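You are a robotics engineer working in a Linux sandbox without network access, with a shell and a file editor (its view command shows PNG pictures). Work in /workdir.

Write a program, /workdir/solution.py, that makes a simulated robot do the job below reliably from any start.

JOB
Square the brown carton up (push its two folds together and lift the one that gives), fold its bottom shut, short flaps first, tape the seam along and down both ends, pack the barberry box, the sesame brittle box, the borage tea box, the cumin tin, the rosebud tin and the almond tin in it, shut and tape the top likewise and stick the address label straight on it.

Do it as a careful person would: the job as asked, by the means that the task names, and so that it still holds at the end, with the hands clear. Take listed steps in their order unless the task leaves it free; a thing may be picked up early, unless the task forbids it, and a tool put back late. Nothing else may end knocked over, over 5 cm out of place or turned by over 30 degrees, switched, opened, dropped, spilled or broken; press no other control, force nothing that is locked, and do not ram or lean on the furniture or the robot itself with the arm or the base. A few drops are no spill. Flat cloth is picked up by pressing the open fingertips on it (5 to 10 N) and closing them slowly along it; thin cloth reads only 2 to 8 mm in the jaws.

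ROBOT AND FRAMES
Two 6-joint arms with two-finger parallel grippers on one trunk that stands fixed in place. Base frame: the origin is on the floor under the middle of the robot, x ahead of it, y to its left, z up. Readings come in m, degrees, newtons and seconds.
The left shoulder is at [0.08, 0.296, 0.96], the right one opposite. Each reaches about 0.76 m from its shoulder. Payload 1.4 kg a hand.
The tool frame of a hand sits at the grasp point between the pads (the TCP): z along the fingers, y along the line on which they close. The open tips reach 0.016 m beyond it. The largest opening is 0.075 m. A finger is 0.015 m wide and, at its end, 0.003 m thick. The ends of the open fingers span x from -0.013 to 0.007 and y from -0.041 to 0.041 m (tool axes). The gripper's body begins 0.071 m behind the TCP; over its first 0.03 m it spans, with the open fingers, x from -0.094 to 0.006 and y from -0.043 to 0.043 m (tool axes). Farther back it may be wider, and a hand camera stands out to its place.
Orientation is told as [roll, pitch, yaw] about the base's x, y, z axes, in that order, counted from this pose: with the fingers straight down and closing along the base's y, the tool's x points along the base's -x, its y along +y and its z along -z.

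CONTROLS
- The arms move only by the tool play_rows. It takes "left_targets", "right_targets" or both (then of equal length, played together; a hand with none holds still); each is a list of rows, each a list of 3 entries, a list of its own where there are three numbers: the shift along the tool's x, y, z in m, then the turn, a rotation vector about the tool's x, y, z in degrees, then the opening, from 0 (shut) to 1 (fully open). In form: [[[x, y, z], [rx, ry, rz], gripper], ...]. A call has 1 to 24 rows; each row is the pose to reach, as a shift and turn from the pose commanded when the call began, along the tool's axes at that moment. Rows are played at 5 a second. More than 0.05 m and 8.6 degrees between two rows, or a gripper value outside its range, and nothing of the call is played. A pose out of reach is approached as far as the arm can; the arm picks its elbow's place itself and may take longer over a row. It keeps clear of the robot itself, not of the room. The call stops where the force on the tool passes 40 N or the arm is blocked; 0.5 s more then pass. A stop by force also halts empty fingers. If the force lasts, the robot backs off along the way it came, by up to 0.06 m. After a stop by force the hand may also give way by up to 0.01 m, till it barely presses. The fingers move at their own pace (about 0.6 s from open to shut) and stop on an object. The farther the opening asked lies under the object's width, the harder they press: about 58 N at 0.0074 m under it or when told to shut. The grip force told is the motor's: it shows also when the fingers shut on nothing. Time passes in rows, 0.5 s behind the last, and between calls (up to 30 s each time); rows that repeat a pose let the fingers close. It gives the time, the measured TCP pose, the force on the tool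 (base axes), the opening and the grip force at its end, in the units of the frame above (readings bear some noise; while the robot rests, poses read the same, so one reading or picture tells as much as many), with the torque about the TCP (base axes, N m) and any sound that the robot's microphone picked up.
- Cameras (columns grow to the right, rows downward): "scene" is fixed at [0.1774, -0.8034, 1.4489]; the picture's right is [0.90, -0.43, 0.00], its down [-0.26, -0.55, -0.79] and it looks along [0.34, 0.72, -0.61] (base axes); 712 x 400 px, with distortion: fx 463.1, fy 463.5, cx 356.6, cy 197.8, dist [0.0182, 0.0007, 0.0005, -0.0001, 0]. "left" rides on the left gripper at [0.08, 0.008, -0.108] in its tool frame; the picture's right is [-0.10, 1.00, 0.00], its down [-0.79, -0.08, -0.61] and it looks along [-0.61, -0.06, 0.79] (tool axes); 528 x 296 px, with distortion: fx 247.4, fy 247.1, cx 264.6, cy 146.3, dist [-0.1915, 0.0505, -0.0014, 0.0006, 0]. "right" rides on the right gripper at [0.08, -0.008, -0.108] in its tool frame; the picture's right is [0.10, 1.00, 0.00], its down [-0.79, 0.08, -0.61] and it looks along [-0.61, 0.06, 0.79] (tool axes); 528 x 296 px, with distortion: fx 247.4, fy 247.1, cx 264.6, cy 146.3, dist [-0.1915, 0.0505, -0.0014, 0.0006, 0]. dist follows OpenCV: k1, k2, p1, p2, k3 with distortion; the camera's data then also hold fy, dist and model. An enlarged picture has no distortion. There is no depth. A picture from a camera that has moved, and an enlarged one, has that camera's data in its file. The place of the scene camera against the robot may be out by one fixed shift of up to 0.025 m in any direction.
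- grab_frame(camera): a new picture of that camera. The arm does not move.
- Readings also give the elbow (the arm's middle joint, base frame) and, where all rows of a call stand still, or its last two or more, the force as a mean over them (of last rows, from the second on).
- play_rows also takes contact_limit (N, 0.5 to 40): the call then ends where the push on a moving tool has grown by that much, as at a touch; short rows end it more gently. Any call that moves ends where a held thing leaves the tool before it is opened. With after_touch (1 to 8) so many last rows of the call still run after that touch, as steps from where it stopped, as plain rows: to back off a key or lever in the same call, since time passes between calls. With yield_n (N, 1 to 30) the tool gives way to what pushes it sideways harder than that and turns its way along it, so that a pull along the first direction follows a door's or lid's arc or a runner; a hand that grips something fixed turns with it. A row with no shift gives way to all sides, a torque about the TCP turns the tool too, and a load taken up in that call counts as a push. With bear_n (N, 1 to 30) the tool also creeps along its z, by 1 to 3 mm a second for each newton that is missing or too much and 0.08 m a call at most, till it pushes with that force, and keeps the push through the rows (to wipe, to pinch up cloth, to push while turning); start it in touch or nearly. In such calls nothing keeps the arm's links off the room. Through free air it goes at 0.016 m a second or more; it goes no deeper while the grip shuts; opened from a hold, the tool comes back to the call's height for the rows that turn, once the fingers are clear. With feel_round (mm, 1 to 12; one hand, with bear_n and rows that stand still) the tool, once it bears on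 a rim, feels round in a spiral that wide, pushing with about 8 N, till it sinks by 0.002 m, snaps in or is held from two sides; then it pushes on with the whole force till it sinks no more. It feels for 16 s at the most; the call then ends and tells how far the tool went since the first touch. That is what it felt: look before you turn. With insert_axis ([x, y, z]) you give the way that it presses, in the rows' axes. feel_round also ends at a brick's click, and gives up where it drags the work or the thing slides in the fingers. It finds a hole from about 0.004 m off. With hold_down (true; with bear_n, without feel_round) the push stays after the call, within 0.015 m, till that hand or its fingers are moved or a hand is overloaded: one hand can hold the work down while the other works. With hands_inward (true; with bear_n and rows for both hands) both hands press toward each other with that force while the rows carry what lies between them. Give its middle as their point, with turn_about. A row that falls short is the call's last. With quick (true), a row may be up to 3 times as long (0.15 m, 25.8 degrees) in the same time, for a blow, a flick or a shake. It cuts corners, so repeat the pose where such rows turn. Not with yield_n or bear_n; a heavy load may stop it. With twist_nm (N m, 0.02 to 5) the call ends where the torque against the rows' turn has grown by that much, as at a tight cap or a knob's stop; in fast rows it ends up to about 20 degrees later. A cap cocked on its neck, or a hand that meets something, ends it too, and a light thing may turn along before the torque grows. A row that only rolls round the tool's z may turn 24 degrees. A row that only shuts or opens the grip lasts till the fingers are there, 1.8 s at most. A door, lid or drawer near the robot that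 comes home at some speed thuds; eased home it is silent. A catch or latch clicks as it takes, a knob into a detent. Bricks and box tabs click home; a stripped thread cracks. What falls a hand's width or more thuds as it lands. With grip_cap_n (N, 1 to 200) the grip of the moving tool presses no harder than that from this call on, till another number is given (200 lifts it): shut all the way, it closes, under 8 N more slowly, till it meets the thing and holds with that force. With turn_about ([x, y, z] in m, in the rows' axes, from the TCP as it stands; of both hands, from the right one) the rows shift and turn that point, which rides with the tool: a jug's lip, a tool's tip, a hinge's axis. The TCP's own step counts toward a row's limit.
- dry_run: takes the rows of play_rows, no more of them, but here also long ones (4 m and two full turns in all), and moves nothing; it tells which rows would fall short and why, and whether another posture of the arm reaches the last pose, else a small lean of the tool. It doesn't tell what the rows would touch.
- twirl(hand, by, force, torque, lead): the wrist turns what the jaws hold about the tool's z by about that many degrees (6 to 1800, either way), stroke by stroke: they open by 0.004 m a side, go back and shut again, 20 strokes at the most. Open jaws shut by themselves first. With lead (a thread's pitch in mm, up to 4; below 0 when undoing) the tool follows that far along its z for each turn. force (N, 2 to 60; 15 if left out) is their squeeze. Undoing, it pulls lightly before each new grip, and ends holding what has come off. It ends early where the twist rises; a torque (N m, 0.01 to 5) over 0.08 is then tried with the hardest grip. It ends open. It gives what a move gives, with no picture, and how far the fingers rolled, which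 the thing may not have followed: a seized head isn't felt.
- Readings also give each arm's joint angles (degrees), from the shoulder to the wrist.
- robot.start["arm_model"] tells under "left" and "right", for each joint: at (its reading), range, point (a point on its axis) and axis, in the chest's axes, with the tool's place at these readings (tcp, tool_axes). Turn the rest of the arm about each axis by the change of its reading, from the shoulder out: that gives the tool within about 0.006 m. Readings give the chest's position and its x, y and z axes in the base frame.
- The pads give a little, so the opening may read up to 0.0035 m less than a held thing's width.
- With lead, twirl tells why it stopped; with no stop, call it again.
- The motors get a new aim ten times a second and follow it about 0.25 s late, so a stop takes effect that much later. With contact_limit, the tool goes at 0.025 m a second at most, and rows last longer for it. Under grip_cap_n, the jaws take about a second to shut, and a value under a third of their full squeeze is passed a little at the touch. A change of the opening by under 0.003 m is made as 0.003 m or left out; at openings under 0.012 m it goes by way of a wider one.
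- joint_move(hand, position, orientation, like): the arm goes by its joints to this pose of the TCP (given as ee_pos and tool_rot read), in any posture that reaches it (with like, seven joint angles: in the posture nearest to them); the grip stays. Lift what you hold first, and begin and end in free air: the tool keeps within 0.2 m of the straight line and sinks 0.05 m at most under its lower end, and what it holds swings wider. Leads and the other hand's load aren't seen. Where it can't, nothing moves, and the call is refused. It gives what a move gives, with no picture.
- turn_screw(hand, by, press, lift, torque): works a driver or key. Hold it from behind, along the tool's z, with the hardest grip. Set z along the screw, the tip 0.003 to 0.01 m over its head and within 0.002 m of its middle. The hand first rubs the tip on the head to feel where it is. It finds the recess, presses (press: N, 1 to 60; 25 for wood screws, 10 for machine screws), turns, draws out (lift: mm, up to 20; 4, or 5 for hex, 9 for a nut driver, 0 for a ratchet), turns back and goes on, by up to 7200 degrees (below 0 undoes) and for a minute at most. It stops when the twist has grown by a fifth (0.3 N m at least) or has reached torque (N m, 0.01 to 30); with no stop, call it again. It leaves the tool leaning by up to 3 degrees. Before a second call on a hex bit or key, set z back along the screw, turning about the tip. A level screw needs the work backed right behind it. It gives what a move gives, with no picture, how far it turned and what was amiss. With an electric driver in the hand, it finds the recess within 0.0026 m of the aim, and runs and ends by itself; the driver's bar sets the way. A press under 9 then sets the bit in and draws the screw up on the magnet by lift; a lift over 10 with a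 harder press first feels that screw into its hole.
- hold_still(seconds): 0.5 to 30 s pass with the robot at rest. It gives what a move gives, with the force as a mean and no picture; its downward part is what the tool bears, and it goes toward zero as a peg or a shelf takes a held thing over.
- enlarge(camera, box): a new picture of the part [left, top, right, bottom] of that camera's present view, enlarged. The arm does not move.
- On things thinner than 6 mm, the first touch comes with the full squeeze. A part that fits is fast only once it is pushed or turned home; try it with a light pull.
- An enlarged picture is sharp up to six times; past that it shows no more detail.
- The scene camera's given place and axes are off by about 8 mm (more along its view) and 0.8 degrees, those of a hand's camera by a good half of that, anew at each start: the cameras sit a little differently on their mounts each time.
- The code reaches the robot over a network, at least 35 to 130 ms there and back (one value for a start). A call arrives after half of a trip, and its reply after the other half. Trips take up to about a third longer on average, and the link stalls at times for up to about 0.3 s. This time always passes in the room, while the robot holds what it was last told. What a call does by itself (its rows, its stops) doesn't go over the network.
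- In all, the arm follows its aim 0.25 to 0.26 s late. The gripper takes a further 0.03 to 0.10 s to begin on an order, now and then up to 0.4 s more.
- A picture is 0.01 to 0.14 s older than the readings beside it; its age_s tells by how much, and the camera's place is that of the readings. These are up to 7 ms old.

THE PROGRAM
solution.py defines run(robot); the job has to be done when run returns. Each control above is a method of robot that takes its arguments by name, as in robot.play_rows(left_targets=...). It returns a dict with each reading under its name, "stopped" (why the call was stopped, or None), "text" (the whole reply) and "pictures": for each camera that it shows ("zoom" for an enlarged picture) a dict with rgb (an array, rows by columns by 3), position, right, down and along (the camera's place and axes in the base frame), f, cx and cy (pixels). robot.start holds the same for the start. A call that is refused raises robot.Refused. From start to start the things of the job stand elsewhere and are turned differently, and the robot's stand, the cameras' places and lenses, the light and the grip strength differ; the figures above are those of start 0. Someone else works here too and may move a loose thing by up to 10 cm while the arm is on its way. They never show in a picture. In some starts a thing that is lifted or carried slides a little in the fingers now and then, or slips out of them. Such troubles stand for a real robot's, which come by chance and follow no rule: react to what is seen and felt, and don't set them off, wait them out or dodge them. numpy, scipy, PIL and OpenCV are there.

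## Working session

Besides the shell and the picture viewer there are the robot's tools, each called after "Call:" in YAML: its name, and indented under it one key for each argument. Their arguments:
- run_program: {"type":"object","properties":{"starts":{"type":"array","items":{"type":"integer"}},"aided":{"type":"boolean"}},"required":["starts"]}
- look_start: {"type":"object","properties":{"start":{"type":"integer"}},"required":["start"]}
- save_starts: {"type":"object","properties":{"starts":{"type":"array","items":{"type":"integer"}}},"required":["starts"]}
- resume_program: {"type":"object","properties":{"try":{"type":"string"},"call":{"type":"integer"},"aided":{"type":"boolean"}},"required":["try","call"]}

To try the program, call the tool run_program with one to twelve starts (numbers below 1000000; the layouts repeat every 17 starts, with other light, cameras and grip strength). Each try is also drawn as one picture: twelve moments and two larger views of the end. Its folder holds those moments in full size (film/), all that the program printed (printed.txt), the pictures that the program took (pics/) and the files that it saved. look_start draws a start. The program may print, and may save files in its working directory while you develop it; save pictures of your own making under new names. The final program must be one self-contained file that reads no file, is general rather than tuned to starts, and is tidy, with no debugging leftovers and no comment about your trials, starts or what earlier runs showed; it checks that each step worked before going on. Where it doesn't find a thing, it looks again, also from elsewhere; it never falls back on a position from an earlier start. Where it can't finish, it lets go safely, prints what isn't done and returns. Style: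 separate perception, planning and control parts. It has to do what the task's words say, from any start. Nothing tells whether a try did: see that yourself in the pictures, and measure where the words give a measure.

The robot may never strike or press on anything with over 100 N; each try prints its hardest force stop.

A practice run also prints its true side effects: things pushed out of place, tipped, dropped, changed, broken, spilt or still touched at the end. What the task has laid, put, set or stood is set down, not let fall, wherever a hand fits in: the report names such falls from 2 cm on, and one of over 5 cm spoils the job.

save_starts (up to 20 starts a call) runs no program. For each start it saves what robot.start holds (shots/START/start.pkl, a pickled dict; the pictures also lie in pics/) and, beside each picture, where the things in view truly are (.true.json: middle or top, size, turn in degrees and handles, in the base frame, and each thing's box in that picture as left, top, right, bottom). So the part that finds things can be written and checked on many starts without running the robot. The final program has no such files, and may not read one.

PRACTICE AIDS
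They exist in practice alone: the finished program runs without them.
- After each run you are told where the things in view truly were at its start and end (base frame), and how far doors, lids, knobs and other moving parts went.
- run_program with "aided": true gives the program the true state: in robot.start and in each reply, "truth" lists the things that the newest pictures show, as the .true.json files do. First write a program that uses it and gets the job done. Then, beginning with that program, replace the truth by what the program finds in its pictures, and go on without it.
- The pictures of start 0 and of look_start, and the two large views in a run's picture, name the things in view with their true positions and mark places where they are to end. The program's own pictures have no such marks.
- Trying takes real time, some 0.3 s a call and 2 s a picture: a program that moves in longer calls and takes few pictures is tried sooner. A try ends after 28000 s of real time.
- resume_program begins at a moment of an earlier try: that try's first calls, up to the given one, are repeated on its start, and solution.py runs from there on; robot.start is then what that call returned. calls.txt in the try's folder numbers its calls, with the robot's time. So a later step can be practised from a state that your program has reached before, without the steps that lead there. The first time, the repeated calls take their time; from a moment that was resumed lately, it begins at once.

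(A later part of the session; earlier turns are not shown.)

```bash
cd /workdir; cat src/b_things.py src/c_see.py
```

```text
# ======================================================================================
# The things of the job, as boxes and drums
# ======================================================================================

TABLE = 0.74


class Trouble(Exception):
    """A step did not turn out as it should."""


class Solid:
    """A box or an upright drum, with the colour that its outline is known by."""

    def __init__(self, place, half, colour=None, round_=False):
        self.place, self.half, self.colour, self.round = place, np.asarray(half, float), colour, round_

    def moved(self, p):
        return Solid(p @ self.place, self.half, self.colour, self.round)

    def corners(self, shrink=0.0):
        return apply(self.place, (UNIT_DRUM if self.round else UNIT_BLOCK) * (self.half - shrink))


UNIT_BLOCK, UNIT_DRUM = block(-np.ones(3), np.ones(3)), drum(0, 0, 1, -1, 1)


def slab(low, high, colour=None):
    return Solid(pose(np.add(low, high) / 2), np.subtract(high, low) / 2, colour)


GOODS = {
    "barberry box": Solid(pose(), (0.042, 0.025, 0.018), "red"),
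    "sesame brittle box": Solid(pose(), (0.045, 0.024, 0.015), "yellow"),
    "borage tea box": Solid(pose(), (0.036, 0.023, 0.02), "purple"),
    "cumin tin": Solid(pose(), (0.025, 0.025, 0.019), "green", True),
    "rosebud tin": Solid(pose(), (0.026, 0.026, 0.02), "pink", True),
    "almond tin": Solid(pose(), (0.027, 0.027, 0.02), "blue", True),
}

# The gun's frame: from its roller's middle, x away from the handle, y toward the roll.
GUN, LABEL = "tape gun", "address label"
GUN_HEIGHT, GUN_WEIGHT, GUN_MIDDLE = 0.03, 4.4, vec(-0.125, 0.045, 0)
ROLL = vec(-0.1064, 0.0605, 0)
LABEL_HEIGHT = 0.075
SHAPES = {name: [solid] for name, solid in GOODS.items()}
SHAPES[GUN] = [
    Solid(pose(ROLL), (0.0545, 0.0545, 0.025), "orange", True),
    slab((-0.297, 0.026, -0.017), (-0.166, 0.048, 0.017), "red"),
    slab((-0.03, -0.012, -0.03), (0.012, 0.028, 0.026)),
    slab((-0.17, -0.005, -0.03), (-0.03, 0.05, -0.024)),
]
SHAPES[LABEL] = [slab((-0.057, -0.038, -0.0005), (0.057, 0.038, 0.0005), "white")]


def solids_of(name, place):
    return [solid.moved(place) for solid in SHAPES[name]]


class Carton:
    """A tube of four walls. Its frame: x to the back wall, y to the left wall, z to the end being worked on."""

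    SIDES = ("left", "right", "front", "back")
    LENGTH, WIDTH, CARD, FLAP = 0.22, 0.15, 0.004, 0.076

    def __init__(self, place, shear=90.0, flaps=(0, 0, 0, 0), foot=0.0):
        self.place, self.shear, self.foot = place, shear, foot
        self.flaps = dict(zip(self.SIDES, flaps))
        self.v, self.u, self.up, self.centre = place[:3].T
        self.w = -self.u * cosd(shear) + self.v * sind(shear)

    @classmethod
    def standing(cls, x, y, degrees, shear=90.0, flaps=(0, 0, 0, 0), foot=0.0):
        """On its lower flaps (foot 0) or on its shut end (foot 90), its length headed by degrees."""
        return cls(lying(x, y, degrees - 90, TABLE + (0.0525 if foot else 0.1265)), shear, flaps, foot)

    @classmethod
    def on_side(cls, x, y, degrees, shear):
        """Lying on the front wall, whose middle is at x, y, with the bottom flaps toward the robot."""
        u = level(degrees)
        centre = vec(x, y, TABLE + cls.CARD) + (Z * sind(shear) - u * cosd(shear)) * cls.WIDTH / 2
        return cls(pose(centre, np.column_stack([Z, u, cross(Z, u)])), shear)

    def but(self, place=None, shear=None, **flaps):
        flaps = {**self.flaps, **flaps}
        return Carton(self.place if place is None else place, shear or self.shear, [flaps[s] for s in self.SIDES], self.foot)

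    def wall(self, side):
        """A wall's middle, its outward normal, its half width and its half height."""
        sign = 1 if side in ("left", "back") else -1
        if side in HANDS:
            outward, middle, sizes = sign * cross(self.up, self.w), sign * self.u * self.LENGTH / 2, (self.WIDTH / 2, 0.047)
        else:
            outward, middle, sizes = sign * self.v, sign * self.w * self.WIDTH / 2, (self.LENGTH / 2, 0.0505)
        return (self.centre + middle + outward * self.CARD / 2, outward, *sizes)

    def on_flap(self, side, angle, reach):
        """A point in the middle of an upper flap folded by angle, and that flap's outward normal."""
        middle, outward, _, height = self.wall(side)
        along = self.up * cosd(angle) - outward * sind(angle)
        return middle + self.up * height + along * reach, outward * cosd(angle) + self.up * sind(angle)

    def lid(self):
        """The middle of the upper end's surface when it is shut."""
        return self.centre + self.up * 0.0525

    def solids(self):
        def plate(middle, along, normal, width, length):
            return Solid(pose(middle, np.column_stack([cross(along, normal), along, normal])), (width, length, self.CARD / 2), "brown")

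        result = []
        for side in self.SIDES:
            middle, outward, width, height = self.wall(side)
            result.append(plate(middle, self.up, outward, width + 0.001, height))
            for up, angle in ((self.up, self.flaps[side]), (-self.up, self.foot)):
                along = up * cosd(angle) - outward * sind(angle)
                normal = outward * cosd(angle) + up * sind(angle)
                result.append(plate(middle + up * height + along * self.FLAP / 2, along, normal, width - 0.003, self.FLAP / 2))
        return result


class World:
    """What is known of the table and the things on it."""

    def __init__(self):
        self.places = {}
        self.carton = None
        self.outline = None
        self.fixed = [slab((0.15, -1, 0), (1.2, 1, TABLE + 0.08)), slab((0.62, -0.4, 0), (1.2, 0.5, 1.08))]

    def solids(self, *without):
        loose = [s for name, place in self.places.items() if name not in without for s in solids_of(name, place)]
        return self.fixed + loose + (self.carton.solids() if self.carton and "carton" not in without else [])

    def room_on_table(self, points):
        return depth_inside(self.outline, np.atleast_2d(points)[:, :2]).min()


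def hand_parts(width):
    """The corners of a hand's convex parts in the tool frame, for an opening in metres."""
    profile = [(-8, 2, 16), (6, 2, 16), (-40, 16, -24), (-62, 22, -39), (-95, 23, -50), (6, 23, -45), (-95, 23, -62), (6, 23, -62)]
    fingers = [np.array([(x, side * (width * 500 + y * outer), z) for x, y, z in profile for outer in (0, 1)]) / 1000
               for side in (-1, 1)]
    return fingers + [block((-0.095, -0.043, -0.085), (0.008, 0.043, -0.06))]


def box_skin(low, high, step):
    axes = [np.linspace(a, b, max(2, round((b - a) / step) + 1)) for a, b in zip(low, high)]
    points = np.stack(np.meshgrid(*axes), -1).reshape(-1, 3)
    points = points[np.any((points == low) | (points == high), axis=1)]
    return np.column_stack([points, np.zeros(len(points))])


@functools.lru_cache(None)
def hand_balls(millimetres):
    """A hand as rows of (x, y, z, radius) in the tool frame, for an opening."""
    rows = []
    for z in np.linspace(16, -60, 11):
        rear, thick = np.interp(-z, [-16, 24, 39, 50], [-8, -40, -62, -95]), min(23, 2 + 21 * (16 - z) / 61)
        rows += [(x, side * (millimetres / 2 + t), z, 0) for x in np.linspace(rear, 6, max(2, int((6 - rear) / 14) + 1))
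                 for side in (-1, 1) for t in (0, thick)]
    motor = [(-44, 0, z, 28) for z in (-100, -120, -140)]
    camera = [(x, 0, -120, 6) for x in range(-10, 80, 12)] + [(92, 0, -115, 18)]
    return np.vstack([rows, box_skin((-95, -41, -85), (6, 41, -62), 16), motor, camera]) / 1000


WRIST_BALLS = np.array([(-76, 0, 7, 31), (-75, 0, -58, 24), (0, 0, 0, 30), (0, 20, -74, 33), (0, -20, -74, 33)]) / 1000
LINK_BALLS = 16


def put(p, balls):
    return np.column_stack([apply(p, balls[:, :3]), balls[:, 3]])


def balls_of(solids):
    rows = []
    for solid in solids:
        if solid.round:
            skin = np.column_stack([np.vstack([UNIT_DRUM, UNIT_DRUM[::2] * (1, 1, 0)]) * solid.half, np.zeros(72)])
        else:
            skin = box_skin(-solid.half, solid.half, 0.018)
        rows.append(put(solid.place, skin))
    return np.vstack(rows)


def arm_balls(arm, q, width, carried=None):
    """A whole arm as balls; the last LINK_BALLS rows are its upper arm and forearm."""
    points, tool = arm_frames(arm.hand, q)
    link, side = unit(points[3] - points[2]), level(q[0] + 90)
    hand = hand_balls(round(width * 200) * 5)
    shares = np.linspace(0, 0.92, LINK_BALLS // 2)[:, None]
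    links = [np.column_stack([points[k] + (points[k + 1] - points[k]) * shares, shares * 0 + radius])
             for k, radius in enumerate((0.042, 0.033))]
    return put(arm.stand, np.vstack([put(tool, hand if carried is None else np.vstack([carried, hand])),
                                     put(pose(points[3], np.column_stack([cross(side, link), side, link])), WRIST_BALLS), *links]))


# ======================================================================================
# Perception: pictures, outlines, and the fitting of shapes to them
# ======================================================================================

# Hue from and to, least and most saturation, least and most brightness; all against the table's colour.
COLOURS = {
    "table": (0, 360, 0, 0.075, 0.35, 9), "white": (75, 140, 0.075, 0.3, 0.62, 9), "slate": (95, 150, 0.2, 0.62, 0.1, 0.55),
    "red": (-14, 16, 0.55, 9, 0.17, 9), "pink": (17, 48, 0.28, 0.9, 0.2, 9), "purple": (54, 92, 0.33, 9, 0.17, 9),
    "blue": (108, 155, 0.45, 9, 0.2, 9), "green": (172, 245, 0.2, 9, 0.17, 9), "yellow": (-92, -70, 0.5, 9, 0.17, 9),
    "orange": (-70, -45, 0.52, 9, 0.17, 9), "brown": (-68, -32, 0.13, 0.52, 0.15, 9),
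}
COLOUR_BIT = {name: 1 << k for k, name in enumerate(COLOURS)}
EDGE_BIAS = 0.001  # coloured outlines show about this much inside the true ones


def sample(image, pixels, how=cv2.INTER_NEAREST):
    pixels = np.clip(pixels, -9, 9999).astype(np.float32)
    return cv2.remap(image, pixels[..., 0], pixels[..., 1], how, borderMode=cv2.BORDER_REPLICATE)


class View:
    """One picture, the place of its camera, and the parts of the robot that may hide things in it."""

    def __init__(self, camera, picture):
        self.camera, self.rgb = camera, picture["rgb"]
        self.size = vec(self.rgb.shape[1], self.rgb.shape[0])
        self.focal, self.middle = vec(picture["f"], picture.get("fy", picture["f"])), vec(picture["cx"], picture["cy"])
        self.lens = np.asarray(picture.get("dist", np.zeros(5)), float)
        axes = np.column_stack([picture["right"], picture["down"], picture["along"]])
        self.place = self.told = pose(picture["position"], Rotation.from_matrix(axes).as_matrix())
        self.screens, self.open = [], np.ones(self.rgb.shape[:2], np.uint8)
        self.joints = self.mount = self.white = self.classes = None

    def develop(self, white):
        """Sort the pixels by colour."""
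        self.white = white.astype(np.float32)
        light = cv2.GaussianBlur((self.rgb.astype(np.float32) + 4) / self.white, (0, 0), 0.7)
        red, green, blue = np.moveaxis(np.log(light), 2, 0)
        hue, saturation, bright = np.degrees(np.arctan2(blue - green, red - green)), np.hypot(blue - green, red - green), light.max(2)
        self.classes = np.zeros(hue.shape, np.uint16)
        for name, (first, last, pale, deep, dark, light) in COLOURS.items():
            fits = ((hue - first) % 360 < last - first) & (saturation >= pale) & (saturation < deep) & (bright > dark) & (bright < light)
            self.classes[fits] |= COLOUR_BIT[name]

    def screen(self, parts):
        """Note convex parts, each given by its corners, that hide what lies behind them."""
        self.screens, hidden = [], np.zeros(self.rgb.shape[:2], np.uint8)
        for corners in parts:
            depths = self.local(corners)[:, 2]
            if depths.min() > 0.01:
                order, flat = self.hull(corners)
                self.screens.append((flat, depths.min()))
                ring = np.vstack([corners[order] + (corners[np.roll(order, -1)] - corners[order]) * k for k in (0, 0.3, 0.6)])
                cv2.fillConvexPoly(hidden, cv2.convexHull(np.clip(self.project(ring), -3000, 3000).astype(np.int32)), 1)
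        self.open = 1 - cv2.dilate(hidden, np.ones((13, 13), np.uint8))

    def local(self, points, place=None):
        place = self.place if place is None else place
        return (np.atleast_2d(points) - place[:3, 3]) @ place[:3, :3]

    def project(self, points, place=None):
        local = self.local(points, place)
        x, y = local[:, :2].T / np.maximum(local[:, 2], 0.005)
        k1, k2, p1, p2 = self.lens[:4]
        r = x * x + y * y
        scale = 1 + k1 * r + k2 * r * r
        bent = np.column_stack([x * scale + 2 * p1 * x * y + p2 * (r + 2 * x * x), y * scale + p1 * (r + 2 * y * y) + 2 * p2 * x * y])
        return bent * self.focal + self.middle

    def directions(self, pixels):
        """Unit rays through pixels, in the camera's axes."""
        flat = cv2.undistortPoints(((pixels - self.middle) / self.focal)[:, None], np.eye(3), self.lens)[:, 0]
        rays = np.column_stack([flat, np.ones(len(flat))])
        return rays / np.linalg.norm(rays, axis=1, keepdims=True)

    def within(self, pixels, border=0):
        return np.all((pixels >= border) & (pixels <= self.size - 1 - border), axis=1)

    def hull(self, corners):
        local = self.local(corners)
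        flat = local[:, :2] / np.maximum(local[:, 2:], 0.005)
        order = cv2.convexHull(flat.astype(np.float32), returnPoints=False)[:, 0]
        return order, flat[order]

    def shows(self, points, *colours):
        """For each point: whether it is in open view, and whether its pixel has one of the colours."""
        pixels = self.project(points)
        seen = self.within(pixels, 1) & (self.local(points)[:, 2] > 0.03)
        column, row = np.where(seen[:, None], np.rint(pixels), 0).astype(int).T
        seen &= self.open[row, column] > 0
        return seen, seen & (self.classes[row, column] & sum(COLOUR_BIT[c] for c in colours) > 0)


def table_colour(views):
    """The colour of the bare table in one camera's pictures."""
    grid = np.array([(x, y, TABLE) for x in np.arange(0.33, 0.65, 0.015) for y in np.arange(-0.55, 0.55, 0.015)])
    found = []
    for view in views:
        pixels = view.project(grid)
        column, row = pixels[view.within(pixels) & (view.local(grid)[:, 2] > 0.05)].astype(int).T
        found.append(cv2.blur(view.rgb, (3, 3))[row, column][view.open[row, column] > 0])
    logs = np.log(np.vstack(found) + 4.0)
    return np.exp(np.median(logs[logs.mean(1) > np.percentile(logs.mean(1), 50)], axis=0))


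def corners_of(solids):
    return np.vstack([s.corners(EDGE_BIAS * (s.colour not in ("brown", "white"))) for s in solids])


def outline(view, solids, reach, others=()):
    """Seek the solids' outline within reach pixels. Rows: corner, corner, share, normal (2), where found, whether found."""
< truncated lines 311-323 >
...1] / 120))
        edge = np.searchsorted(stops, marks)
        share = 1 - (stops[edge] - marks) / lengths[edge]
        a, b = group[order[edge]], group[np.roll(order, -1)[edge]]
        points = corners[a] + (corners[b] - corners[a]) * share[:, None]
        pixels, local = view.project(points), view.local(points)
        along = view.project(points + (corners[b] - corners[a]) * 1e-3) - pixels
        normals = along[:, ::-1] * vec(1, -1) / (np.linalg.norm(along, axis=1, keepdims=True) + 1e-12)
        at, keep = local[:, :2] / local[:, 2:], view.within(pixels, 4)
        for j, (_, other) in enumerate(hulls):
            if j != k and len(other) > 2 and depths[j].min() > 0.01 and keep.any():
                if colours[j] == colours[k]:
                    keep &= (depth_inside(other, at + normals * 0.7 * pixel) < 0) & (depth_inside(other, at + normals * 6 * pixel) < 0)
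                else:
                    keep &= (depth_inside(other, at) < -2 * pixel) | (local[:, 2] < depths[j].mean())
        for other, depth in view.screens:
            if len(other) > 2 and keep.any():
                keep &= (depth_inside(other, at) < -5 * pixel) | (local[:, 2] < depth)
        if keep.any():
            rows.append(np.column_stack([a[keep], b[keep], share[keep], normals[keep],
                                         *find_edges(view, colours[k], pixels[keep], normals[keep], reach)]))
    return np.vstack(rows)


def find_edges(view, colour, pixels, normals, reach):
    """Where a colour ends along each normal, as a coordinate along that normal, and whether it does."""
    steps = np.arange(-reach - 4, reach + 5)
    lines = pixels[:, None] + normals[:, None] * steps[:, None]
    inside = (sample(view.classes, lines) & COLOUR_BIT[colour] > 0).astype(float)
    score = ndimage.correlate1d(inside, vec(1, 1, 1, 0, -1, -1, -1) / 3, axis=1)[:, 4:-4]
    best, row = np.argmax(score - 0.3 * np.abs(steps[4:-4]) / reach, axis=1), np.arange(len(pixels))
    red, green, blue = np.moveaxis(sample(view.rgb, lines, cv2.INTER_LINEAR) / view.white, 2, 0)
    hue = sum(COLOURS[colour][:2]) / 2
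    tint = blue if colour == "white" else (red - green) * cosd(hue) + (blue - green) * sind(hue)
    near = ndimage.gaussian_filter1d(tint, 0.7, axis=1)[row[:, None], best[:, None] + np.arange(1, 8)]
    fall = np.maximum(near[:, :-1] - near[:, 1:], 0) ** 2 + 1e-9
    edge = pixels + normals * (best - reach + fall @ np.arange(-2.5, 3) / fall.sum(1))[:, None]
    return np.sum(edge * normals, axis=1), (score[row, best] > 0.6) & view.within(edge, 3)


def misses(view, corners, rows, place=None):
    """How far an outline lies from its edges in the picture, in milliradians."""
    a, b = corners[rows[:, 0].astype(int)], corners[rows[:, 1].astype(int)]
    pixels = view.project(a + (b - a) * rows[:, 2:3], place)
    return (np.sum(pixels * rows[:, 3:5], axis=1) - rows[:, 5]) * 1000 / view.focal[0]


class Fit:
    """A shape, solids(values), fitted to its outline in some views. spread is how far the guess may be off."""

    def __init__(self, solids, guess, spread, views, reaches=(0.03, 0.015, 0.008, 0.005), others=()):
        guess, spread = np.asarray(guess, float), np.asarray(spread, float)
        x = np.zeros(len(guess))
        ranges = [max(0.1, np.linalg.norm(view.local(corners_of(solids(guess)).mean(0)))) for view in views]
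        for reach in reaches:
            shape = solids(guess + x * spread)
            rows = [outline(view, shape, int(np.clip(reach / far * view.focal[0], 3, 60)), others) for view, far in zip(views, ranges)]
            found = [r[r[:, 6] > 0] for r in rows]

            def residuals(y):
                corners = corners_of(solids(guess + y * spread))
                return np.concatenate([misses(view, corners, r) * far for view, r, far in zip(views, found, ranges)])

            x, doubt = robust_fit(residuals, x, reach * 300, weight=0.05)
        self.values, self.doubt = guess + x * spread, doubt * spread
        self.count = int(np.sum(np.abs(residuals(x)) < 3))
        self.share = self.count / max(1, sum(map(len, rows)))

    def good(self, share=0.55, count=25):
        return self.share >= share and self.count >= count


def shift_and_turn(place, values):
    return turned_about(shifted(place, vec(values[0], values[1], 0)), place[:3, 3] + vec(values[0], values[1], 0), Z, values[2])


def fit_thing(name, place, views, spread=(0.02, 0.02, 20), others=(), **options):
    """Fit a thing that rests on a level surface; gives its place and the fit."""
    fit = Fit(lambda values: solids_of(name, shift_and_turn(place, values)), np.zeros(3), spread, views, others=others, **options)
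    return shift_and_turn(place, fit.values), fit


# ======================================================================================
# Perception: finding things on the table
# ======================================================================================

CELL = 0.005
GRID = np.stack(np.meshgrid(np.arange(0.12, 0.95, CELL), np.arange(-0.85, 0.85, CELL), indexing="ij"), -1)


def votes(views, z, *colours, doubt=0.7):
    """For each cell of a level grid: the share of the views that show one of the colours there."""
    points = np.column_stack([GRID.reshape(-1, 2), np.full(GRID[..., 0].size, z)])
    seen, hits = np.sum([view.shows(points, *colours) for view in views], axis=0)
    return (hits / (seen + doubt)).reshape(GRID.shape[:2])


def cells_near(point, radius):
    return np.linalg.norm(GRID - point[:2], axis=2) < radius


def cells_in(polygon, margin=0.0):
    return depth_inside(polygon, GRID.reshape(-1, 2)).reshape(GRID.shape[:2]) > margin


def peak(shares, size):
    smooth = ndimage.uniform_filter(shares, round(size / CELL))
    return GRID[smooth > 0.97 * smooth.max()].mean(0), smooth.max()


def patch(mask, bridge=3):
    """The cells of the largest patch of a mask."""
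    labels, count = ndimage.label(ndimage.binary_opening(ndimage.binary_closing(mask, iterations=bridge), iterations=2))
    return GRID[labels == 1 + np.argmax(np.bincount(labels.ravel())[1:])] if count else None


def rectangle(cells):
    """Middle and heading of the long side of the least rectangle round some cells."""
    middle, sides, degrees = cv2.minAreaRect(cells.astype(np.float32))
    return np.array(middle), degrees + 90 * (sides[0] < sides[1])


def find_table(views):
    cells = patch(votes(views, TABLE, "table", "brown") > 0.55)
    if cells is None:
        raise Trouble("the table is not to be seen")
    return cv2.convexHull(cells.astype(np.float32))[:, 0].astype(float)


def best_fit(name, guesses, views, others=()):
    fits = [fit_thing(name, guess, views, others=others) for guess in guesses]
    place, fit = max(fits, key=lambda pair: pair[1].count, default=(None, None))
    return place if fit and fit.good(0.45) else None


def nearest_views(views, point, count=8):
    seeing = [view for view in views if view.shows(point[None], "table")[0][0]]
    return sorted(seeing, key=lambda view: np.linalg.norm(view.local(point)) / min(view.focal[0], 500))[:count] or views[:1]


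def find_gun(views, area):
    roll, strength = peak(votes(views, TABLE + 0.05, "orange") * area, 0.09)
    red = votes(views, TABLE + 0.04, "red")
    reach = [cells_near(roll + apply(lying(0, 0, a, 0), vec(-0.23, 0.037, 0) - ROLL)[:2], 0.025) for a in range(0, 360, 6)]
    axes = turn(Z, 6 * np.argmax([red[cells].sum() for cells in reach]))
    guess = pose(np.r_[roll, TABLE + GUN_HEIGHT] - axes @ ROLL, axes)
    return best_fit(GUN, [guess], nearest_views(views, apply(guess, GUN_MIDDLE))) if strength > 0.1 else None


def find_good(name, views, area, others=()):
    """The place of a box or tin that stands on the table, or None."""
    solid = GOODS[name]
    shares = votes(views, TABLE + solid.half[2], solid.colour) * area
    middle, strength = peak(shares, 0.045)
    if strength < 0.15:
        return None
    guesses = [lying(*middle, degrees, TABLE + solid.half[2]) for degrees in ((0,) if solid.round else (0, 45, 90, 135))]
    return best_fit(name, guesses, nearest_views(views, guesses[0][:3, 3]), others)


def find_label(views, area):
    feeder, strength = peak(votes(views, TABLE + 0.04, "slate", "white") * votes(views, TABLE + 0.005, "slate") * area, 0.08)
    cells = patch((votes(views, TABLE + LABEL_HEIGHT, "white") > 0.4) & cells_near(feeder, 0.12))
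    if cells is None or strength < 0.05:
        return None
    middle, degrees = rectangle(cells)
    guess = lying(*middle, wrap(degrees, 180), TABLE + LABEL_HEIGHT)
    return best_fit(LABEL, [guess], nearest_views(views, guess[:3, 3]))


def fit_on_side(x, y, degrees, shear, views, spread=(0.02, 0.02, 8, 0.5), others=()):
    return Fit(lambda values: Carton.on_side(*values).solids(), (x, y, degrees, shear), spread, views, others=others)


def find_flat_carton(views, area):
    cells = patch((votes(views, TABLE + 0.008, "brown") > 0.5) & area)
    if cells is None:
        return None
    middle, degrees = rectangle(cells)
    degrees = 90 + wrap(degrees - 90, 180)
    front = middle + level(degrees)[:2] * Carton.WIDTH / 2
    fit = fit_on_side(*front, degrees, 2, nearest_views(views, np.r_[middle, TABLE]))
    return Carton.on_side(*fit.values) if fit.good(0.45) else None


# ======================================================================================
# Perception: calibration of arms and cameras from features that several views share
# ======================================================================================

SCENE_SPREAD = vec(0.015, 0.015, 0.02, 0.8, 0.8, 0.8)


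def features(view):
    detector = cv2.SIFT_create(900, 3, 0.015, 10, 1.4, True)
    points, descriptors = detector.detectAndCompute(cv2.cvtColor(view.rgb, cv2.COLOR_RGB2GRAY), view.open)
    if len(points) < 5:
        return None
    small = np.array([p.size < 8 for p in points])
    descriptors = np.sqrt(descriptors / descriptors.sum(1, keepdims=True))
    return view.directions(np.array([p.pt for p in points]))[small], descriptors[small]


class Matches:
    """Pairs of rays that show the same spot in two views."""

    def __init__(self, views):
        found = [features(view) if view.camera in HANDS else None for view in views]
        rows = [np.zeros((0, 8))]
        for i, j in itertools.combinations([k for k, f in enumerate(found) if f and len(f[0]) > 4], 2):
            likeness = found[i][1] @ found[j][1].T
            mine, best = np.arange(len(likeness)), likeness.argmax(1)
            top, mutual = likeness[mine, best], likeness.argmax(0)[best] == mine
            likeness[mine, best] = 0
            sure = np.flatnonzero(mutual & (top > 0.85) & (1 - top < 0.6 * (1 - likeness.max(1))))
            if len(sure) >= 5 and gap(views[i].place, views[j].place)[0] > 0.04:
                sure = sure[::1 + len(sure) // 30]
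                rows.append(np.column_stack([np.tile((i, j), (len(sure), 1)), found[i][0][sure], found[j][0][best[sure]]]))
        self.rows = np.vstack(rows)

    def rays(self, places):
        first, second = places[self.rows[:, 0].astype(int)], places[self.rows[:, 1].astype(int)]
        return (first[:, :3, 3], np.einsum("nij,nj->ni", first[:, :3, :3], self.rows[:, 2:5]),
                second[:, :3, 3], np.einsum("nij,nj->ni", second[:, :3, :3], self.rows[:, 5:]))

    def misses(self, places):
        """By how many milliradians each pair of rays fails to meet."""
        p, a, q, b = self.rays(places)
        across_a, across_b = np.cross(q - p, a), np.cross(q - p, b)
        return np.sum(across_a * b, axis=1) / np.sqrt(np.sum(across_a ** 2 + across_b ** 2, axis=1)) * 1000

    def points(self, places):
        p, a, q, b = self.rays(places)
        normal = np.cross(a, b)
        spread = np.sum(normal ** 2, axis=1)
        far = np.sum(np.cross(q - p, b) * normal, axis=1) / (spread + 1e-9)
        return (p + a * far[:, None])[(np.abs(self.misses(places)) < 3) & (spread > 0.04) & (far > 0.1)]


class Calibration:
    """Both arms' errors and the scene camera's, as one vector."""

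    def __init__(self, x=np.zeros(40)):
        self.x = x
        self.arms = {"left": Arm("left", x[:17]), "right": Arm("right", x[17:34])}
        self.scene = nudge(x[34:40] * SCENE_SPREAD)

    def tool(self, view):
        arm = self.arms[view.camera]
        return arm.pose_at(view.joints + arm.offsets)

    def place(self, view):
        if view.camera == "scene":
            return view.told @ self.scene
        return self.tool(view) @ view.mount @ self.arms[view.camera].mount

    def places(self, views):
        return np.array([self.place(view) for view in views])

    def by_features(self, views, matches):
        x = self.x
        for tolerance in (40, 15, 5, 2):
            x, _ = robust_fit(lambda y: matches.misses(Calibration(y).places(views)), x, tolerance, weight=1 / (4 * tolerance ** 2))
        return Calibration(x)

    def by_outlines(self, views, matches, shapes, reach):
        """Refine with shapes known to rest on the table: pairs of (solids, the point that they turn about)."""
        def moved(y):
            steps = y[40:].reshape(-1, 3) * vec(0.01, 0.01, 5)
            return corners_of([s.moved(shift_and_turn(pose(point), step) @ pose(-point))
                               for (group, point), step in zip(shapes, steps) for s in group])

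        def residuals(y):
            places, corners = Calibration(y[:40]).places(views), moved(y)
            return np.concatenate([matches.misses(places)] + [misses(v, corners, r, p) / 2 for v, r, p in zip(views, rows, places)])

        solids = [s for group, _ in shapes for s in group]
        rows = [outline(view, solids, round(reach * (view.focal[0] / 250 if view.camera == "scene" else 1))) for view in views]
        rows = [r[r[:, 6] > 0] for r in rows]
        x, _ = robust_fit(residuals, np.r_[self.x, np.zeros(3 * len(shapes))], reach * 0.7, weight=0.1)
        return Calibration(x[:40])


def find_tall_things(points, table):
    """A box round the featured things that stand high at the back of the table."""
    high = points[(points[:, 2] > TABLE + 0.09) & (points[:, 2] < TABLE + 0.5) & (points[:, 0] > 0.55) & (points[:, 0] < 1.1)]
    high = high[depth_inside(table, high[:, :2]) > -0.05]
    if len(high) < 30:
        return []
    keep = np.ones(len(high), bool)
    for tolerance in (0.05, 0.02, 0.01, 0.005):
        middle = np.median(high[keep], axis=0)
        normal = np.linalg.svd(high[keep] - high[keep].mean(0), full_matrices=False)[2][2]
        keep = np.abs((high - middle) @ normal) <= max(tolerance, np.median(np.abs((high - middle) @ normal)))
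    normal *= np.sign(normal[0])
    across = unit(cross(Z, normal))
    face = pose(high[keep].mean(0), np.column_stack([normal, across, cross(normal, across)]))
    low, top = np.percentile(apply(inverse(face), high[keep]), (0.5, 99.5), axis=0)
    return [slab((-0.008, low[1] - 0.05, -0.4), (0.2, top[1] + 0.05, top[2] + 0.04)).moved(face)]
```

```bash
cd /workdir; cat src/d_plan.py src/e_control.py
```

```text
# ======================================================================================
# Planning: clearance, routes through free air, places to look from
# ======================================================================================

BODY = [slab((-0.2, -0.45, 0), (0.172, 0.45, 0.89))] + [
    Solid(pose(base), (0.07, 0.07, 0.07), round_=True) for base in ARM_BASE.values()]
JOINT_REACH = np.radians(vec(0.55, 0.55, 0.42, 0.26, 0.2, 0.14))  # metres of movement per degree, at the most
CAMERA_IN_TOOL = vec(0.08, 0, -0.108)


class Obstacles:
    def __init__(self, solids):
        into = np.array([inverse(s.place) for s in solids])
        self.turns, self.shifts = into[:, :3, :3].transpose(0, 2, 1), into[:, None, :3, 3]
        self.halves, self.round = np.array([s.half for s in solids])[:, None], np.array([s.round for s in solids])

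    def distance(self, balls):
        local = np.abs(balls[:, :3] @ self.turns + self.shifts)
        local[self.round, :, 0] = np.hypot(local[self.round, :, 0], local[self.round, :, 1])
        local[self.round, :, 1] = 0
        beyond = local - self.halves
        return np.min(np.sqrt(np.sum(np.maximum(beyond, 0) ** 2, axis=2)) + np.minimum(beyond.max(2), 0) - balls[:, 3])


BODY_OBSTACLES = Obstacles(BODY)


def balls_apart(a, b):
    return np.min(distance.cdist(a[:, :3], b[:, :3]) - a[:, 3:] - b[:, 3])


class Space:
    """The room that one arm has among the things, the robot's body and the other arm."""

    def __init__(self, arm, width, solids, other, carried=None):
        self.arm, self.width, self.other, self.carried = arm, width, other, carried
        self.obstacles = Obstacles(solids)

    def clearance(self, q):
        balls = arm_balls(self.arm, q, self.width, self.carried)
        least = min(self.obstacles.distance(balls), BODY_OBSTACLES.distance(balls[:-LINK_BALLS]))
        return least if self.other is None else min(least, balls_apart(balls, self.other) - 0.005)

    def ease(self, poses, enough=0.02):
        """How comfortably the tool takes these poses: 1 is ample, under 0 is not at all."""
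        joints = [self.arm.joints(p) for p in poses]
        least = min(1.0, min(margin - 1 for _, margin in joints) / 10)
        return least if least < 0 else min(least, min(self.clearance(q) for q, _ in joints) / enough)

    def route(self, start, goal, wanted=0.025):
        """Joint angles to pass through, or None."""
        ends = [(q, min(wanted, self.clearance(q)) - 0.003) for q in (start, goal)]

        def span(a, b):
            return np.abs(a - b) @ JOINT_REACH

        def advance(a, b):
            """The farthest free point from a toward b."""
            length, gone, reached = span(a, b), 0.0, a
            while True:
                q = a + (b - a) * min(1.0, gone / max(length, 1e-9))
                spare = self.clearance(q) - min(wanted, *[least + 0.12 * span(q, end) for end, least in ends])
                if spare < 0:
                    return reached
                if gone >= length:
                    return b
                reached, gone = q, gone + spare + 0.008

        if advance(start, goal) is goal:
            return [goal]
        random = np.random.default_rng(0)
        low, high = JOINT_LOW + self.arm.offsets + 4, JOINT_HIGH + self.arm.offsets - 4
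        trees = [[(start, None)], [(goal, None)]]
        for attempt in range(1500):
            ours, theirs = trees[attempt % 2], trees[1 - attempt % 2]
            around = ours[random.integers(len(ours))][0]
            target = np.clip(around + random.normal(size=6) * vec(20, 20, 20, 25, 25, 25) * random.uniform(0.2, 1.5), low, high)
            if target[2] < 25:
                continue
            near = min(ours, key=lambda node: span(node[0], target))
            q = advance(near[0], target)
            if span(q, near[0]) < 0.015:
                continue
            ours.append((q, near))
            near = min(theirs, key=lambda node: span(node[0], q))
            if advance(near[0], q) is q:
                path = branch(ours[-1])[::-1] + branch(near)
                return shortened(path[::-1] if attempt % 2 else path, advance)[1:]
        return None


def branch(node):
    return [] if node is None else [node[0]] + branch(node[1])


def shortened(path, advance):
    result, k = [path[0]], 0
    while k < len(path) - 1:
        k = next((j for j in range(len(path) - 1, k + 1, -1) if advance(path[k], path[j]) is path[j]), k + 1)
        result.append(path[k])
    return result


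def best_of(options, score, what):
    """The option with the highest score, which has to be positive."""
    top, choice = max(((score(option), option) for option in options), key=lambda pair: pair[0], default=(0, None))
    if top <= 0:
        raise Trouble(f"there is no room for {what}")
    return choice


def relaxed(arm, p, wanted=5):
    """The pose, pitched forward about its TCP as far as the wrist needs."""
    side = level(arm.joints(p)[0][0] + 90)
    for degrees in range(0, 60, 3):
        pitched = turned_about(p, p[:3, 3], side, -degrees)
        if arm.joints(pitched)[1] >= wanted:
            return pitched
    return p


def backed(p, by):
    return shifted(p, -p[:3, 2] * by)


def at_tips(point, axes):
    """The tool pose with the fingertips at a point."""
    return pose(point - axes[:, 2] * 0.016, axes)


def tips_of(p):
    return p[:3, 3] + p[:3, 2] * 0.016


def camera_on(target, sight, range_, roll):
    """The tool pose whose camera sees a target along a line of sight, just past the fingers."""
    axes = tool_axes(sight, level(heading(sight) + 90) * sind(roll) - Z * cosd(roll) - level(heading(sight)) * cosd(roll)) @ turn(Y, 19)
    return pose(target - unit(sight) * range_ - axes @ CAMERA_IN_TOOL, axes)


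def viewpoint(space, target, range_, bearing, dip):
    """A free pose to look at a target from, as near as can be to the given bearing and dip."""
    options = []
    for db, dd, dr, roll in itertools.product(range(-60, 61, 15), range(-30, 31, 10), (0, -0.05, 0.05), range(-90, 91, 45)):
        if 10 <= dip + dd < 90:
            cost = abs(db) / 30 * cosd(dip) + abs(db) / 200 + abs(dd) / 20 + abs(dr) * 12 + abs(roll) / 200
            options.append((cost, level(bearing + db) * cosd(dip + dd) - Z * sind(dip + dd), range_ + dr, roll))
    for _, sight, far, roll in sorted(options, key=lambda option: option[0]):
        p = camera_on(target, sight, far, roll)
        if space.ease([p], 0.05) > 0.5:
            return p
    raise Trouble("there is no place to look from")


# ======================================================================================
# Control: the two hands, in true poses and wanted forces
# ======================================================================================

FULL_OPENING = 0.075
PARKED = {hand: vec(SIDE[hand] * 50, -20, 110, 60, 0, 0) for hand in HANDS}


class Aim:
    """A true tool pose, and a force to exert there (at the fingertips, unless a point is given)."""

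    def __init__(self, p, force=(0, 0, 0), point=None):
        self.pose, self.force, self.point = p, np.asarray(force, float), tips_of(p) if point is None else point


class Held:
    """A thing in a hand: its place in the tool frame, and its weight."""

    def __init__(self, name, place, weight=0.0, middle=(0, 0, 0)):
        self.name, self.place, self.weight, self.middle = name, place, weight, apply(place, middle)
        self.balls = balls_of(solids_of(name, place))


class Hands:
    def __init__(self, robot, world):
        self.robot, self.world = robot, world
        self.arms = {hand: Arm(hand) for hand in HANDS}
        self.held = dict.fromkeys(HANDS)
        self.grip = dict.fromkeys(HANDS, 1.0)
        self.trim = {hand: np.zeros(6) for hand in HANDS}
        self.sense = {hand: np.zeros(6) for hand in HANDS}
        self.ordered, self.aims, self.angles, self.sounds = {}, {}, {}, []
        self.take(robot.start)

    # Readings

    def take(self, reply):
        self.reply = {key: value for key, value in reply.items() if key != "pictures"}
        self.sounds += [line for line in reply.get("text", "").splitlines() if line.startswith("heard")]
        for hand in HANDS:
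            q = joints_for(hand, self.read_pose(hand))[0]
            change = q - self.angles.get(hand, q)
            self.sense[hand] = np.where(np.abs(change) > 0.3, np.sign(change), self.sense[hand])
            self.angles[hand] = q

    def read_pose(self, hand):
        return pose(self.reply[hand + "_ee_pos"], from_angles(*self.reply[hand + "_tool_rot"]))

    def slack(self, hand):
        """How far the links are from their readings, but for the fixed offsets."""
        loads = self.loads(hand, self.aims[hand]) if hand in self.aims else ()
        return self.arms[hand].give(self.angles[hand] + self.arms[hand].offsets, loads) - GEAR_LAG * self.sense[hand]

    def joints(self, hand):
        return self.angles[hand] + self.arms[hand].offsets + self.slack(hand)

    def pose(self, hand):
        return self.arms[hand].pose_at(self.joints(hand))

    def width(self, hand):
        return self.reply[hand + "_grip_width"]

    def loads(self, hand, aim):
        held = self.held[hand]
        return [(aim.force, aim.point)] + ([(Z * held.weight, apply(aim.pose, held.middle))] if held else [])

    def balls(self, hand):
        return arm_balls(self.arms[hand], self.joints(hand), self.width(hand), self.held[hand] and self.held[hand].balls)

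    def space(self, hand, *without, width=None, alone=False):
        width = self.width(hand) if width is None else width
        other = None if alone else self.balls(OTHER[hand])
        return Space(self.arms[hand], width, self.world.solids(*without), other, self.held[hand] and self.held[hand].balls)

    # Movements

    def resync(self, hand):
        """Order the hand to where it is, so that the ordered pose is known again."""
        here = self.read_pose(hand)
        self.ordered[hand], self.trim[hand] = here, np.zeros(6)
        self.aims[hand] = Aim(self.pose(hand))
        try:
            self.take(self.robot.joint_move(hand=hand, position=here[:3, 3].tolist(), orientation=to_angles(here[:3, :3]).tolist()))
        except self.robot.Refused:
            pass

    def play(self, rows, grips=None, **options):
        """Play ordered poses, given as one list for each hand that moves."""
        self.grip.update(grips or {})
        count = max(map(len, rows.values()))
        rows = {hand: poses + poses[-1:] * (count - len(poses)) for hand, poses in rows.items()}
        for first in range(0, count, 24):
            targets = {}
            for hand, poses in rows.items():
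                steps = [inverse(self.ordered[hand]) @ p for p in poses[first:first + 24]]
                targets[hand + "_targets"] = [[s[:3, 3].tolist(), turn_vector(s).tolist(), float(self.grip[hand])] for s in steps]
            try:
                self.take(self.robot.play_rows(**targets, **options))
            except self.robot.Refused as refusal:
                raise Trouble(f"a move was refused ({refusal})") from None
            reason = self.reply["stopped"] or next((line for line in self.reply["text"].splitlines() if "short" in line), None)
            if reason:
                for hand in rows:
                    self.resync(hand)
                raise Trouble(f"a move ended early ({reason})")
            self.ordered.update({hand: poses[first:first + 24][-1] for hand, poses in rows.items()})

    def order(self, hand, aim):
        q = self.arms[hand].order(aim.pose, self.loads(hand, aim)) + self.trim[hand]
        within = np.clip(q, JOINT_LOW + 0.7, JOINT_HIGH - 0.7)
        if np.abs(q - within).max() > 5 or self.arms[hand].joints(aim.pose)[1] < -5:
            raise Trouble(f"the {hand} hand cannot reach where it is needed")
        return arm_frames(hand, within)[1]

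    def move(self, step=0.02, grips=None, options=None, **paths):
        """Take each named hand straight through its poses or aims; lists of one length keep in step."""
        paths = {hand: [a if isinstance(a, Aim) else Aim(a) for a in (way if isinstance(way, list) else [way])]
                 for hand, way in paths.items()}
        count = max(map(len, paths.values()))
        orders = {hand: [self.ordered[hand]] + [self.order(hand, aim) for aim in way + way[-1:] * (count - len(way))]
                  for hand, way in paths.items()}
        rows = {hand: [] for hand in paths}
        for k in range(count):
            gaps = [gap(way[k], way[k + 1]) for way in orders.values()]
            parts = max(1, *[math.ceil(max(far / step, angle / min(7.5, 500 * step))) for far, angle in gaps])
            for hand, way in orders.items():
                rows[hand] += [within_limits(hand, blend(way[k], way[k + 1], (n + 1) / parts)) for n in range(parts)]
        self.aims.update({hand: way[-1] for hand, way in paths.items()})
        self.play(rows, grips, **(options or {}))

    def settle(self, *hands, within=0.0012):
        """Make up for the joints' friction at the present aims, in free air."""
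        for _ in range(3):
            off = [hand for hand in hands if np.linalg.norm(self.lag(hand)) > within]
            if not off:
                break
            for hand in off:
                self.trim[hand] += 0.8 * (self.arms[hand].joints(self.aims[hand].pose)[0] - self.joints(hand))
            self.move(**{hand: self.aims[hand] for hand in off})

    def lag(self, hand):
        """From the point of the present aim as it is to where it should be."""
        aim = self.aims[hand]
        return aim.point - apply(self.pose(hand) @ inverse(aim.pose), aim.point)

    def set_grip(self, squeeze=None, **widths):
        """Open or shut to widths in metres; squeeze caps the grip force."""
        rows = {hand: [self.ordered[hand]] for hand in widths}
        self.play(rows, {hand: min(1.0, width / FULL_OPENING) for hand, width in widths.items()},
                  **({"grip_cap_n": squeeze} if squeeze else {}))
        if squeeze:
            self.play({hand: poses * 3 for hand, poses in rows.items()})

    def travel(self, hand, goal, width=None):
        """Go through free air to a pose or to joint angles, and open to a width on the way."""
        arm = self.arms[hand]
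        start, goal = self.joints(hand), goal if goal.ndim == 1 else arm.joints(goal)[0]
        space = self.space(hand, width=max(self.width(hand), width or 0))
        route = space.route(start, goal) or space.route(start, goal, 0.012)
        if route is None:
            raise Trouble(f"the {hand} arm finds no way")
        self.trim[hand], rows = np.zeros(6), [self.ordered[hand]]
        for q in route:
            fine = [self.order(hand, Aim(arm.pose_at(start + (q - start) * share)))
                    for share in np.linspace(0, 1, 3 + int(np.abs(q - start) @ JOINT_REACH / 0.01))]
            for p, following in zip(fine, fine[1:]):
                far, angle = gap(rows[-1], following)
                if far > (0.025 if self.held[hand] else 0.04) or angle > 7:
                    rows += spaced(rows[-1], p)
            rows += spaced(rows[-1], fine[-1]) + [fine[-1]]
            start = q
        self.aims[hand] = Aim(arm.pose_at(goal))
        self.play({hand: rows[1:]}, None if width is None else {hand: min(1.0, width / FULL_OPENING)})

    def park(self, *hands):
        for hand in hands:
            if np.abs(self.joints(hand) - PARKED[hand]).max() > 3:
                self.travel(hand, PARKED[hand])


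def spaced(a, b):
    far, angle = gap(a, b)
    parts = max(1, math.ceil(max(far / 0.045, angle / 8)))
    return [blend(a, b, (n + 1) / parts) for n in range(parts)]


def within_limits(hand, p):
    return arm_frames(hand, np.clip(joints_for(hand, p)[0], JOINT_LOW + 0.7, JOINT_HIGH - 0.7))[1]
```

```bash
cd /workdir; cat src/f_eyes.py dev/harness.py dev/x_tour.py dev/t_survey.py dev/lib.py dev/b.sh /tmp/v.py
```

```text
# ======================================================================================
# Looking: taking pictures, and the first survey
# ======================================================================================

# Postures high over the table that show all of it, and move every joint widely.
TOUR = {
    "left": [(32, -34, 157, 21, -50, 94), (23, 10, 151, -77, -53, 81), (-24, -42, 128, 59, 50, 93), (-25, -6, 128, 31, 58, 101),
             (-47, 0, 125, 27, 56, 97), (-46, 22, 108, 68, 71, 44), (-51, 9, 117, 23, 26, 12), (-55, 54, 47, 76, 39, -96),
             (-54, 22, 100, 55, 24, -102), (-34, -51, 124, 67, -9, -101), (-41, -49, 134, 64, 18, -84), (6, -2, 162, -28, -73, -101),
             (12, 33, 99, 67, -67, -59), (33, 35, 74, 60, -30, 32), (44, 22, 95, 53, -32, 56), (43, -4, 103, 67, -27, 43)],
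    "right": [(-39, 22, 85, 77, 27, -34), (-41, 30, 83, 70, 52, -44), (-5, 37, 99, 28, 70, 89), (36, 16, 74, 67, 12, 108),
              (43, 4, 124, -24, -16, 105), (42, -42, 120, 76, -3, 72), (30, -31, 152, 10, 3, -41), (53, -5, 154, 11, -72, -83),
              (21, 15, 111, 51, -60, -78), (49, 33, 103, 57, -73, -66), (43, 10, 87, 77, -42, -70), (7, 30, 86, 51, 38, -83),
              (-38, 2, 151, -41, 72, -107), (-28, 25, 139, -69, 64, -76), (-6, -17, 136, 20, 8, 6), (-13, -47, 120, 74, 42, 58)],
}


def arm_parts(arm, q, width):
    """The corners of the convex parts of an arm."""
    points, tool = arm_frames(arm.hand, q)
    ball = np.vstack([np.eye(3), -np.eye(3), UNIT_BLOCK / math.sqrt(3)]) * 1.1
    wrist = arm_balls(Arm(arm.hand), q, 0)[-LINK_BALLS - len(WRIST_BALLS):-LINK_BALLS]
    camera = apply(tool, [(-0.01, 0, -0.12), (0.092, 0, -0.115)])
    parts = [apply(tool, part) for part in hand_parts(width)]
    parts += [np.vstack([points[k] + ball * 0.045, points[k + 1] + ball * 0.045]) for k in (0, 1)]
    parts += [np.vstack([row[:3] + ball * row[3] for row in wrist] + [apply(tool, (-0.044, 0, -0.09)) + ball * 0.03]),
              np.vstack([camera[0] + ball * 0.008, camera[1] + ball * 0.008]), camera[1] + ball * 0.025]
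    return [apply(arm.stand, part) for part in parts]


class Eyes:
    def __init__(self, hands):
        self.hands, self.calibration, self.white, self.overview = hands, Calibration(), {}, None

    def view(self, camera, box=None):
        robot, hands = self.hands.robot, self.hands
        reply = robot.grab_frame(camera=camera) if box is None else robot.enlarge(camera=camera, box=box)
        view = View(camera, reply["pictures"][camera if box is None else "zoom"])
        view.robot = {hand: (hands.angles[hand] + hands.slack(hand), hands.width(hand)) for hand in HANDS}
        if camera in HANDS:
            view.joints, view.mount = view.robot[camera][0], inverse(hands.read_pose(camera)) @ view.told
        elif box is None:
            self.overview = view
        return self.finish(view)

    def finish(self, view):
        """Set a view's place, screens and colours by what is known now."""
        view.place = self.calibration.place(view)
        parts = []
        for hand, (q, width) in view.robot.items():
            arm = self.calibration.arms[hand]
            parts += arm_parts(arm, q + arm.offsets, width)[:3 if hand == view.camera else None]
        view.screen(parts)
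        if view.classes is None and view.camera in self.white:
            view.develop(self.white[view.camera])
        return view

    def scene_at(self, point, radius):
        """The scene camera's view of what lies round a point, enlarged."""
        whole = self.finish(self.overview)
        middle, half = whole.project(point)[0], radius * whole.focal[0] / max(0.1, whole.local(point)[0, 2])
        half = np.minimum(whole.size * max(half / whole.size[1], 1 / 12), (whole.size - 1) / 2)
        middle = np.clip(middle, half, whole.size - 1 - half)
        return self.view("scene", [int(v) for v in (*(middle - half), *(middle + half))])

    def tour(self):
        views = [self.view("scene")] + [self.scene_at(vec(0.45, y, TABLE), 0.2) for y in (-0.35, 0, 0.35)]
        for hand in HANDS:
            for posture in TOUR[hand]:
                self.hands.travel(hand, vec(*posture), 0)
                views.append(self.view(hand))
            self.hands.park(hand)
        return views

    def adopt(self, calibration, views):
        self.calibration = calibration
        self.hands.arms = calibration.arms
        for view in views:
            self.finish(view)

    def survey(self, views):
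        """Calibrate on the tour's views and fill the world with what they show."""
        world, matches = self.hands.world, Matches(views)
        self.adopt(self.calibration.by_features(views, matches), views)
        self.white = {camera: table_colour([v for v in views if v.camera == camera]) for camera in HANDS + ("scene",)}
        close = [view for view in map(self.finish, views) if view.camera in HANDS]
        for reaches in ((10, 5), (4, 3), ()):
            world.outline = find_table(close)
            self.find_all(close)
            shapes = [(solids_of(name, place), place[:3, 3]) for name, place in world.places.items() if name != LABEL]
            shapes += [(world.carton.solids(), world.carton.centre)] if world.carton else []
            for reach in reaches:
                self.adopt(self.calibration.by_outlines(views, matches, shapes, reach), views)
        world.fixed = [slab((world.outline[:, 0].min() - 0.01, -1, 0), (1.2, 1, TABLE))]
        world.fixed += find_tall_things(matches.points(self.calibration.places(views)), world.outline)
        if LABEL in world.places:
            world.fixed.append(slab((-0.03, -0.058, -LABEL_HEIGHT), (0.088, 0.058, -0.001)).moved(world.places[LABEL]))

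    def find_all(self, views):
        """Look for every thing that is not known yet, and fit the others anew."""
        world = self.hands.world
        area = cells_in(world.outline, -0.02)
        world.carton = find_flat_carton(views, area)
        for name in (GUN, LABEL, *GOODS):
            if name == GUN:
                place = find_gun(views, area)
            elif name == LABEL:
                place = find_label(views, area)
            else:
                place = find_good(name, views, area, [s for n, p in world.places.items() if n != name for s in solids_of(n, p)])
            if place is not None:
                world.places[name] = place
                for solid in solids_of(name, place)[:2] if name == GUN else ():
                    area &= ~cells_near(solid.place[:3, 3], solid.half.max() + 0.005)


# ---- development harness
import pickle, builtins, base64, zlib, traceback, time
np.set_printoptions(precision=4, suppress=True, linewidth=170)
_log = open('log.txt', 'w')
TRUTH = {}
class Proxy:
    def __init__(s, robot): s._r = robot; s.Refused = robot.Refused; s.start = robot.start; s.clock = robot.start.get('clock', 0); s.note(s.start)
    def note(s, r):
        for t in r.pop('truth', []): TRUTH[t['name']] = t
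        s.clock = r.get('clock', s.clock); return r
    def __getattr__(s, n): return lambda **k: s.note(getattr(s._r, n)(**k))
    def __reduce__(s): return (int, ())
ROBOT = None
def log(*a): builtins.print(f'[{ROBOT.clock:.0f}]', *a, file=_log, flush=True)
def mm(v): return np.round(np.asarray(v) * 1000, 1)
def dump(x, name):
    import io
    class P(pickle.Pickler):
        def persistent_id(s, o): return o.__name__ if isinstance(o, type) and globals().get(o.__name__) is o and o.__module__ == __name__ else None
    b = io.BytesIO(); P(b).dump(x); open(name, 'wb').write(b.getvalue())
def undump(data):
    import io
    class U(pickle.Unpickler):
        def persistent_load(s, n): return globals()[n]
    return U(io.BytesIO(data)).load()
def run(robot):
    global ROBOT; ROBOT=robot=Proxy(robot)
    H=Hands(robot,World()); E=Eyes(H)
    try:
        for h in HANDS: H.resync(h)
        H.park(*HANDS); t=time.time(); V=E.tour(); log(time.time()-t)
        dump((H,E,V,TRUTH),'tour.pkl')
    except Trouble: log(traceback.format_exc())
exec(open('/workdir/dev/lib.py').read())
def errs(W,T):
    out=[]
    for n in (*GOODS,GUN,LABEL,'carton'):
        t=T.get({GUN:'red tape gun','carton':'brown carton'}.get(n,n))
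        if n=='carton':
            if W.carton is None: out.append('carton MISSING'); continue
            p=W.carton.wall('front')[0]; y=heading(W.carton.u)-180
        elif n not in W.places: out.append(n[:4]+' MISSING'); continue
        else: P=W.places[n]; p=apply(P,(-.1425,.0515,0)) if n==GUN else P[:3,3]; y=heading(P[:3,0])-90*(n==LABEL)
        if t: out.append(f"{n[:4]} {mm(p-t['centre'])[0]:.1f},{mm(p-t['centre'])[1]:.1f}"+('' if 'tin' in n else f",{wrap(y-t['yaw'],180):.1f}d"))
    return ' | '.join(out)
for r in sys.argv[1:]:
    H,E,V,T=load(f'/workdir/runs/{r}/tour.pkl'); t=time.time(); E.survey(V); W=H.world
    print(r,f'{time.time()-t:.0f}s',errs(W,T)); print('   table',W.outline.min(0),W.outline.max(0),'card',[(s.place[:3,3].round(2),s.half.round(2)) for s in W.fixed[1:-1]])
    if len(sys.argv)==2:
        print((E.calibration.x[:34].reshape(2,17)*Arm.SPREAD*np.r_[np.ones(6),[1000]*3,1,1,1,[1000]*3,1,1]).round(1),E.calibration.x[34:])
    dump((H,E,V,T),f'/tmp/{r}.sv')
import glob,pickle,sys,os,time
for _f in sorted(glob.glob('/workdir/src/*.py')): exec(compile(open(_f).read(),_f,'exec'))
np.set_printoptions(precision=4,suppress=True,linewidth=170)
exec(open('/workdir/dev/harness.py').read().replace("open('log.txt', 'w')","sys.stdout"))
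def log(*a): print(*a)
def load(p): return undump(open(glob.glob(p)[0],'rb').read())
#!/bin/bash
cd /workdir; cat src/*.py dev/harness.py "$@" > solution.py; python3 -m py_compile solution.py
exec(open('/workdir/dev/lib.py').read())
H,E,V,T=load(f'/tmp/{sys.argv[1]}.sv'); C=[v for v in V if v.camera in HANDS]; print(E.white)
def g(m): return cv2.resize((np.clip(m,0,1)*255).astype(np.uint8)[::-1,::-1],None,fx=1.5,fy=1.5)
ims=[g(votes(C,z,*c)) for z,c in((.74,('table','brown')),(.76,('blue',)),(.79,('orange',)),(.78,('red',)),(.815,('white',)),(.77,('slate',)))]
a=np.vstack([np.hstack(ims[:3]),np.hstack(ims[3:])]); a=np.dstack([a]*3)
pal=dict(table=(200,200,150),white=(255,255,255),slate=(60,80,110),red=(255,0,0),pink=(255,140,200),purple=(150,0,200),blue=(0,80,255),green=(0,200,0),yellow=(255,255,0),orange=(255,130,0),brown=(130,80,30))
def cl(v):
    im=np.zeros(v.rgb.shape,np.uint8)
    for n,c in pal.items(): im[v.classes&COLOUR_BIT[n]>0]=c
    im[v.open==0]//=3; return im
I=[C[int(i)] for i in sys.argv[2:]]
b=np.vstack([np.hstack([cv2.resize(f(v),(510,286)) for v in I]) for f in(lambda v:v.rgb,cl)])
cv2.imwrite('view/a.png',np.vstack([a,b])[:,:,::-1])
```

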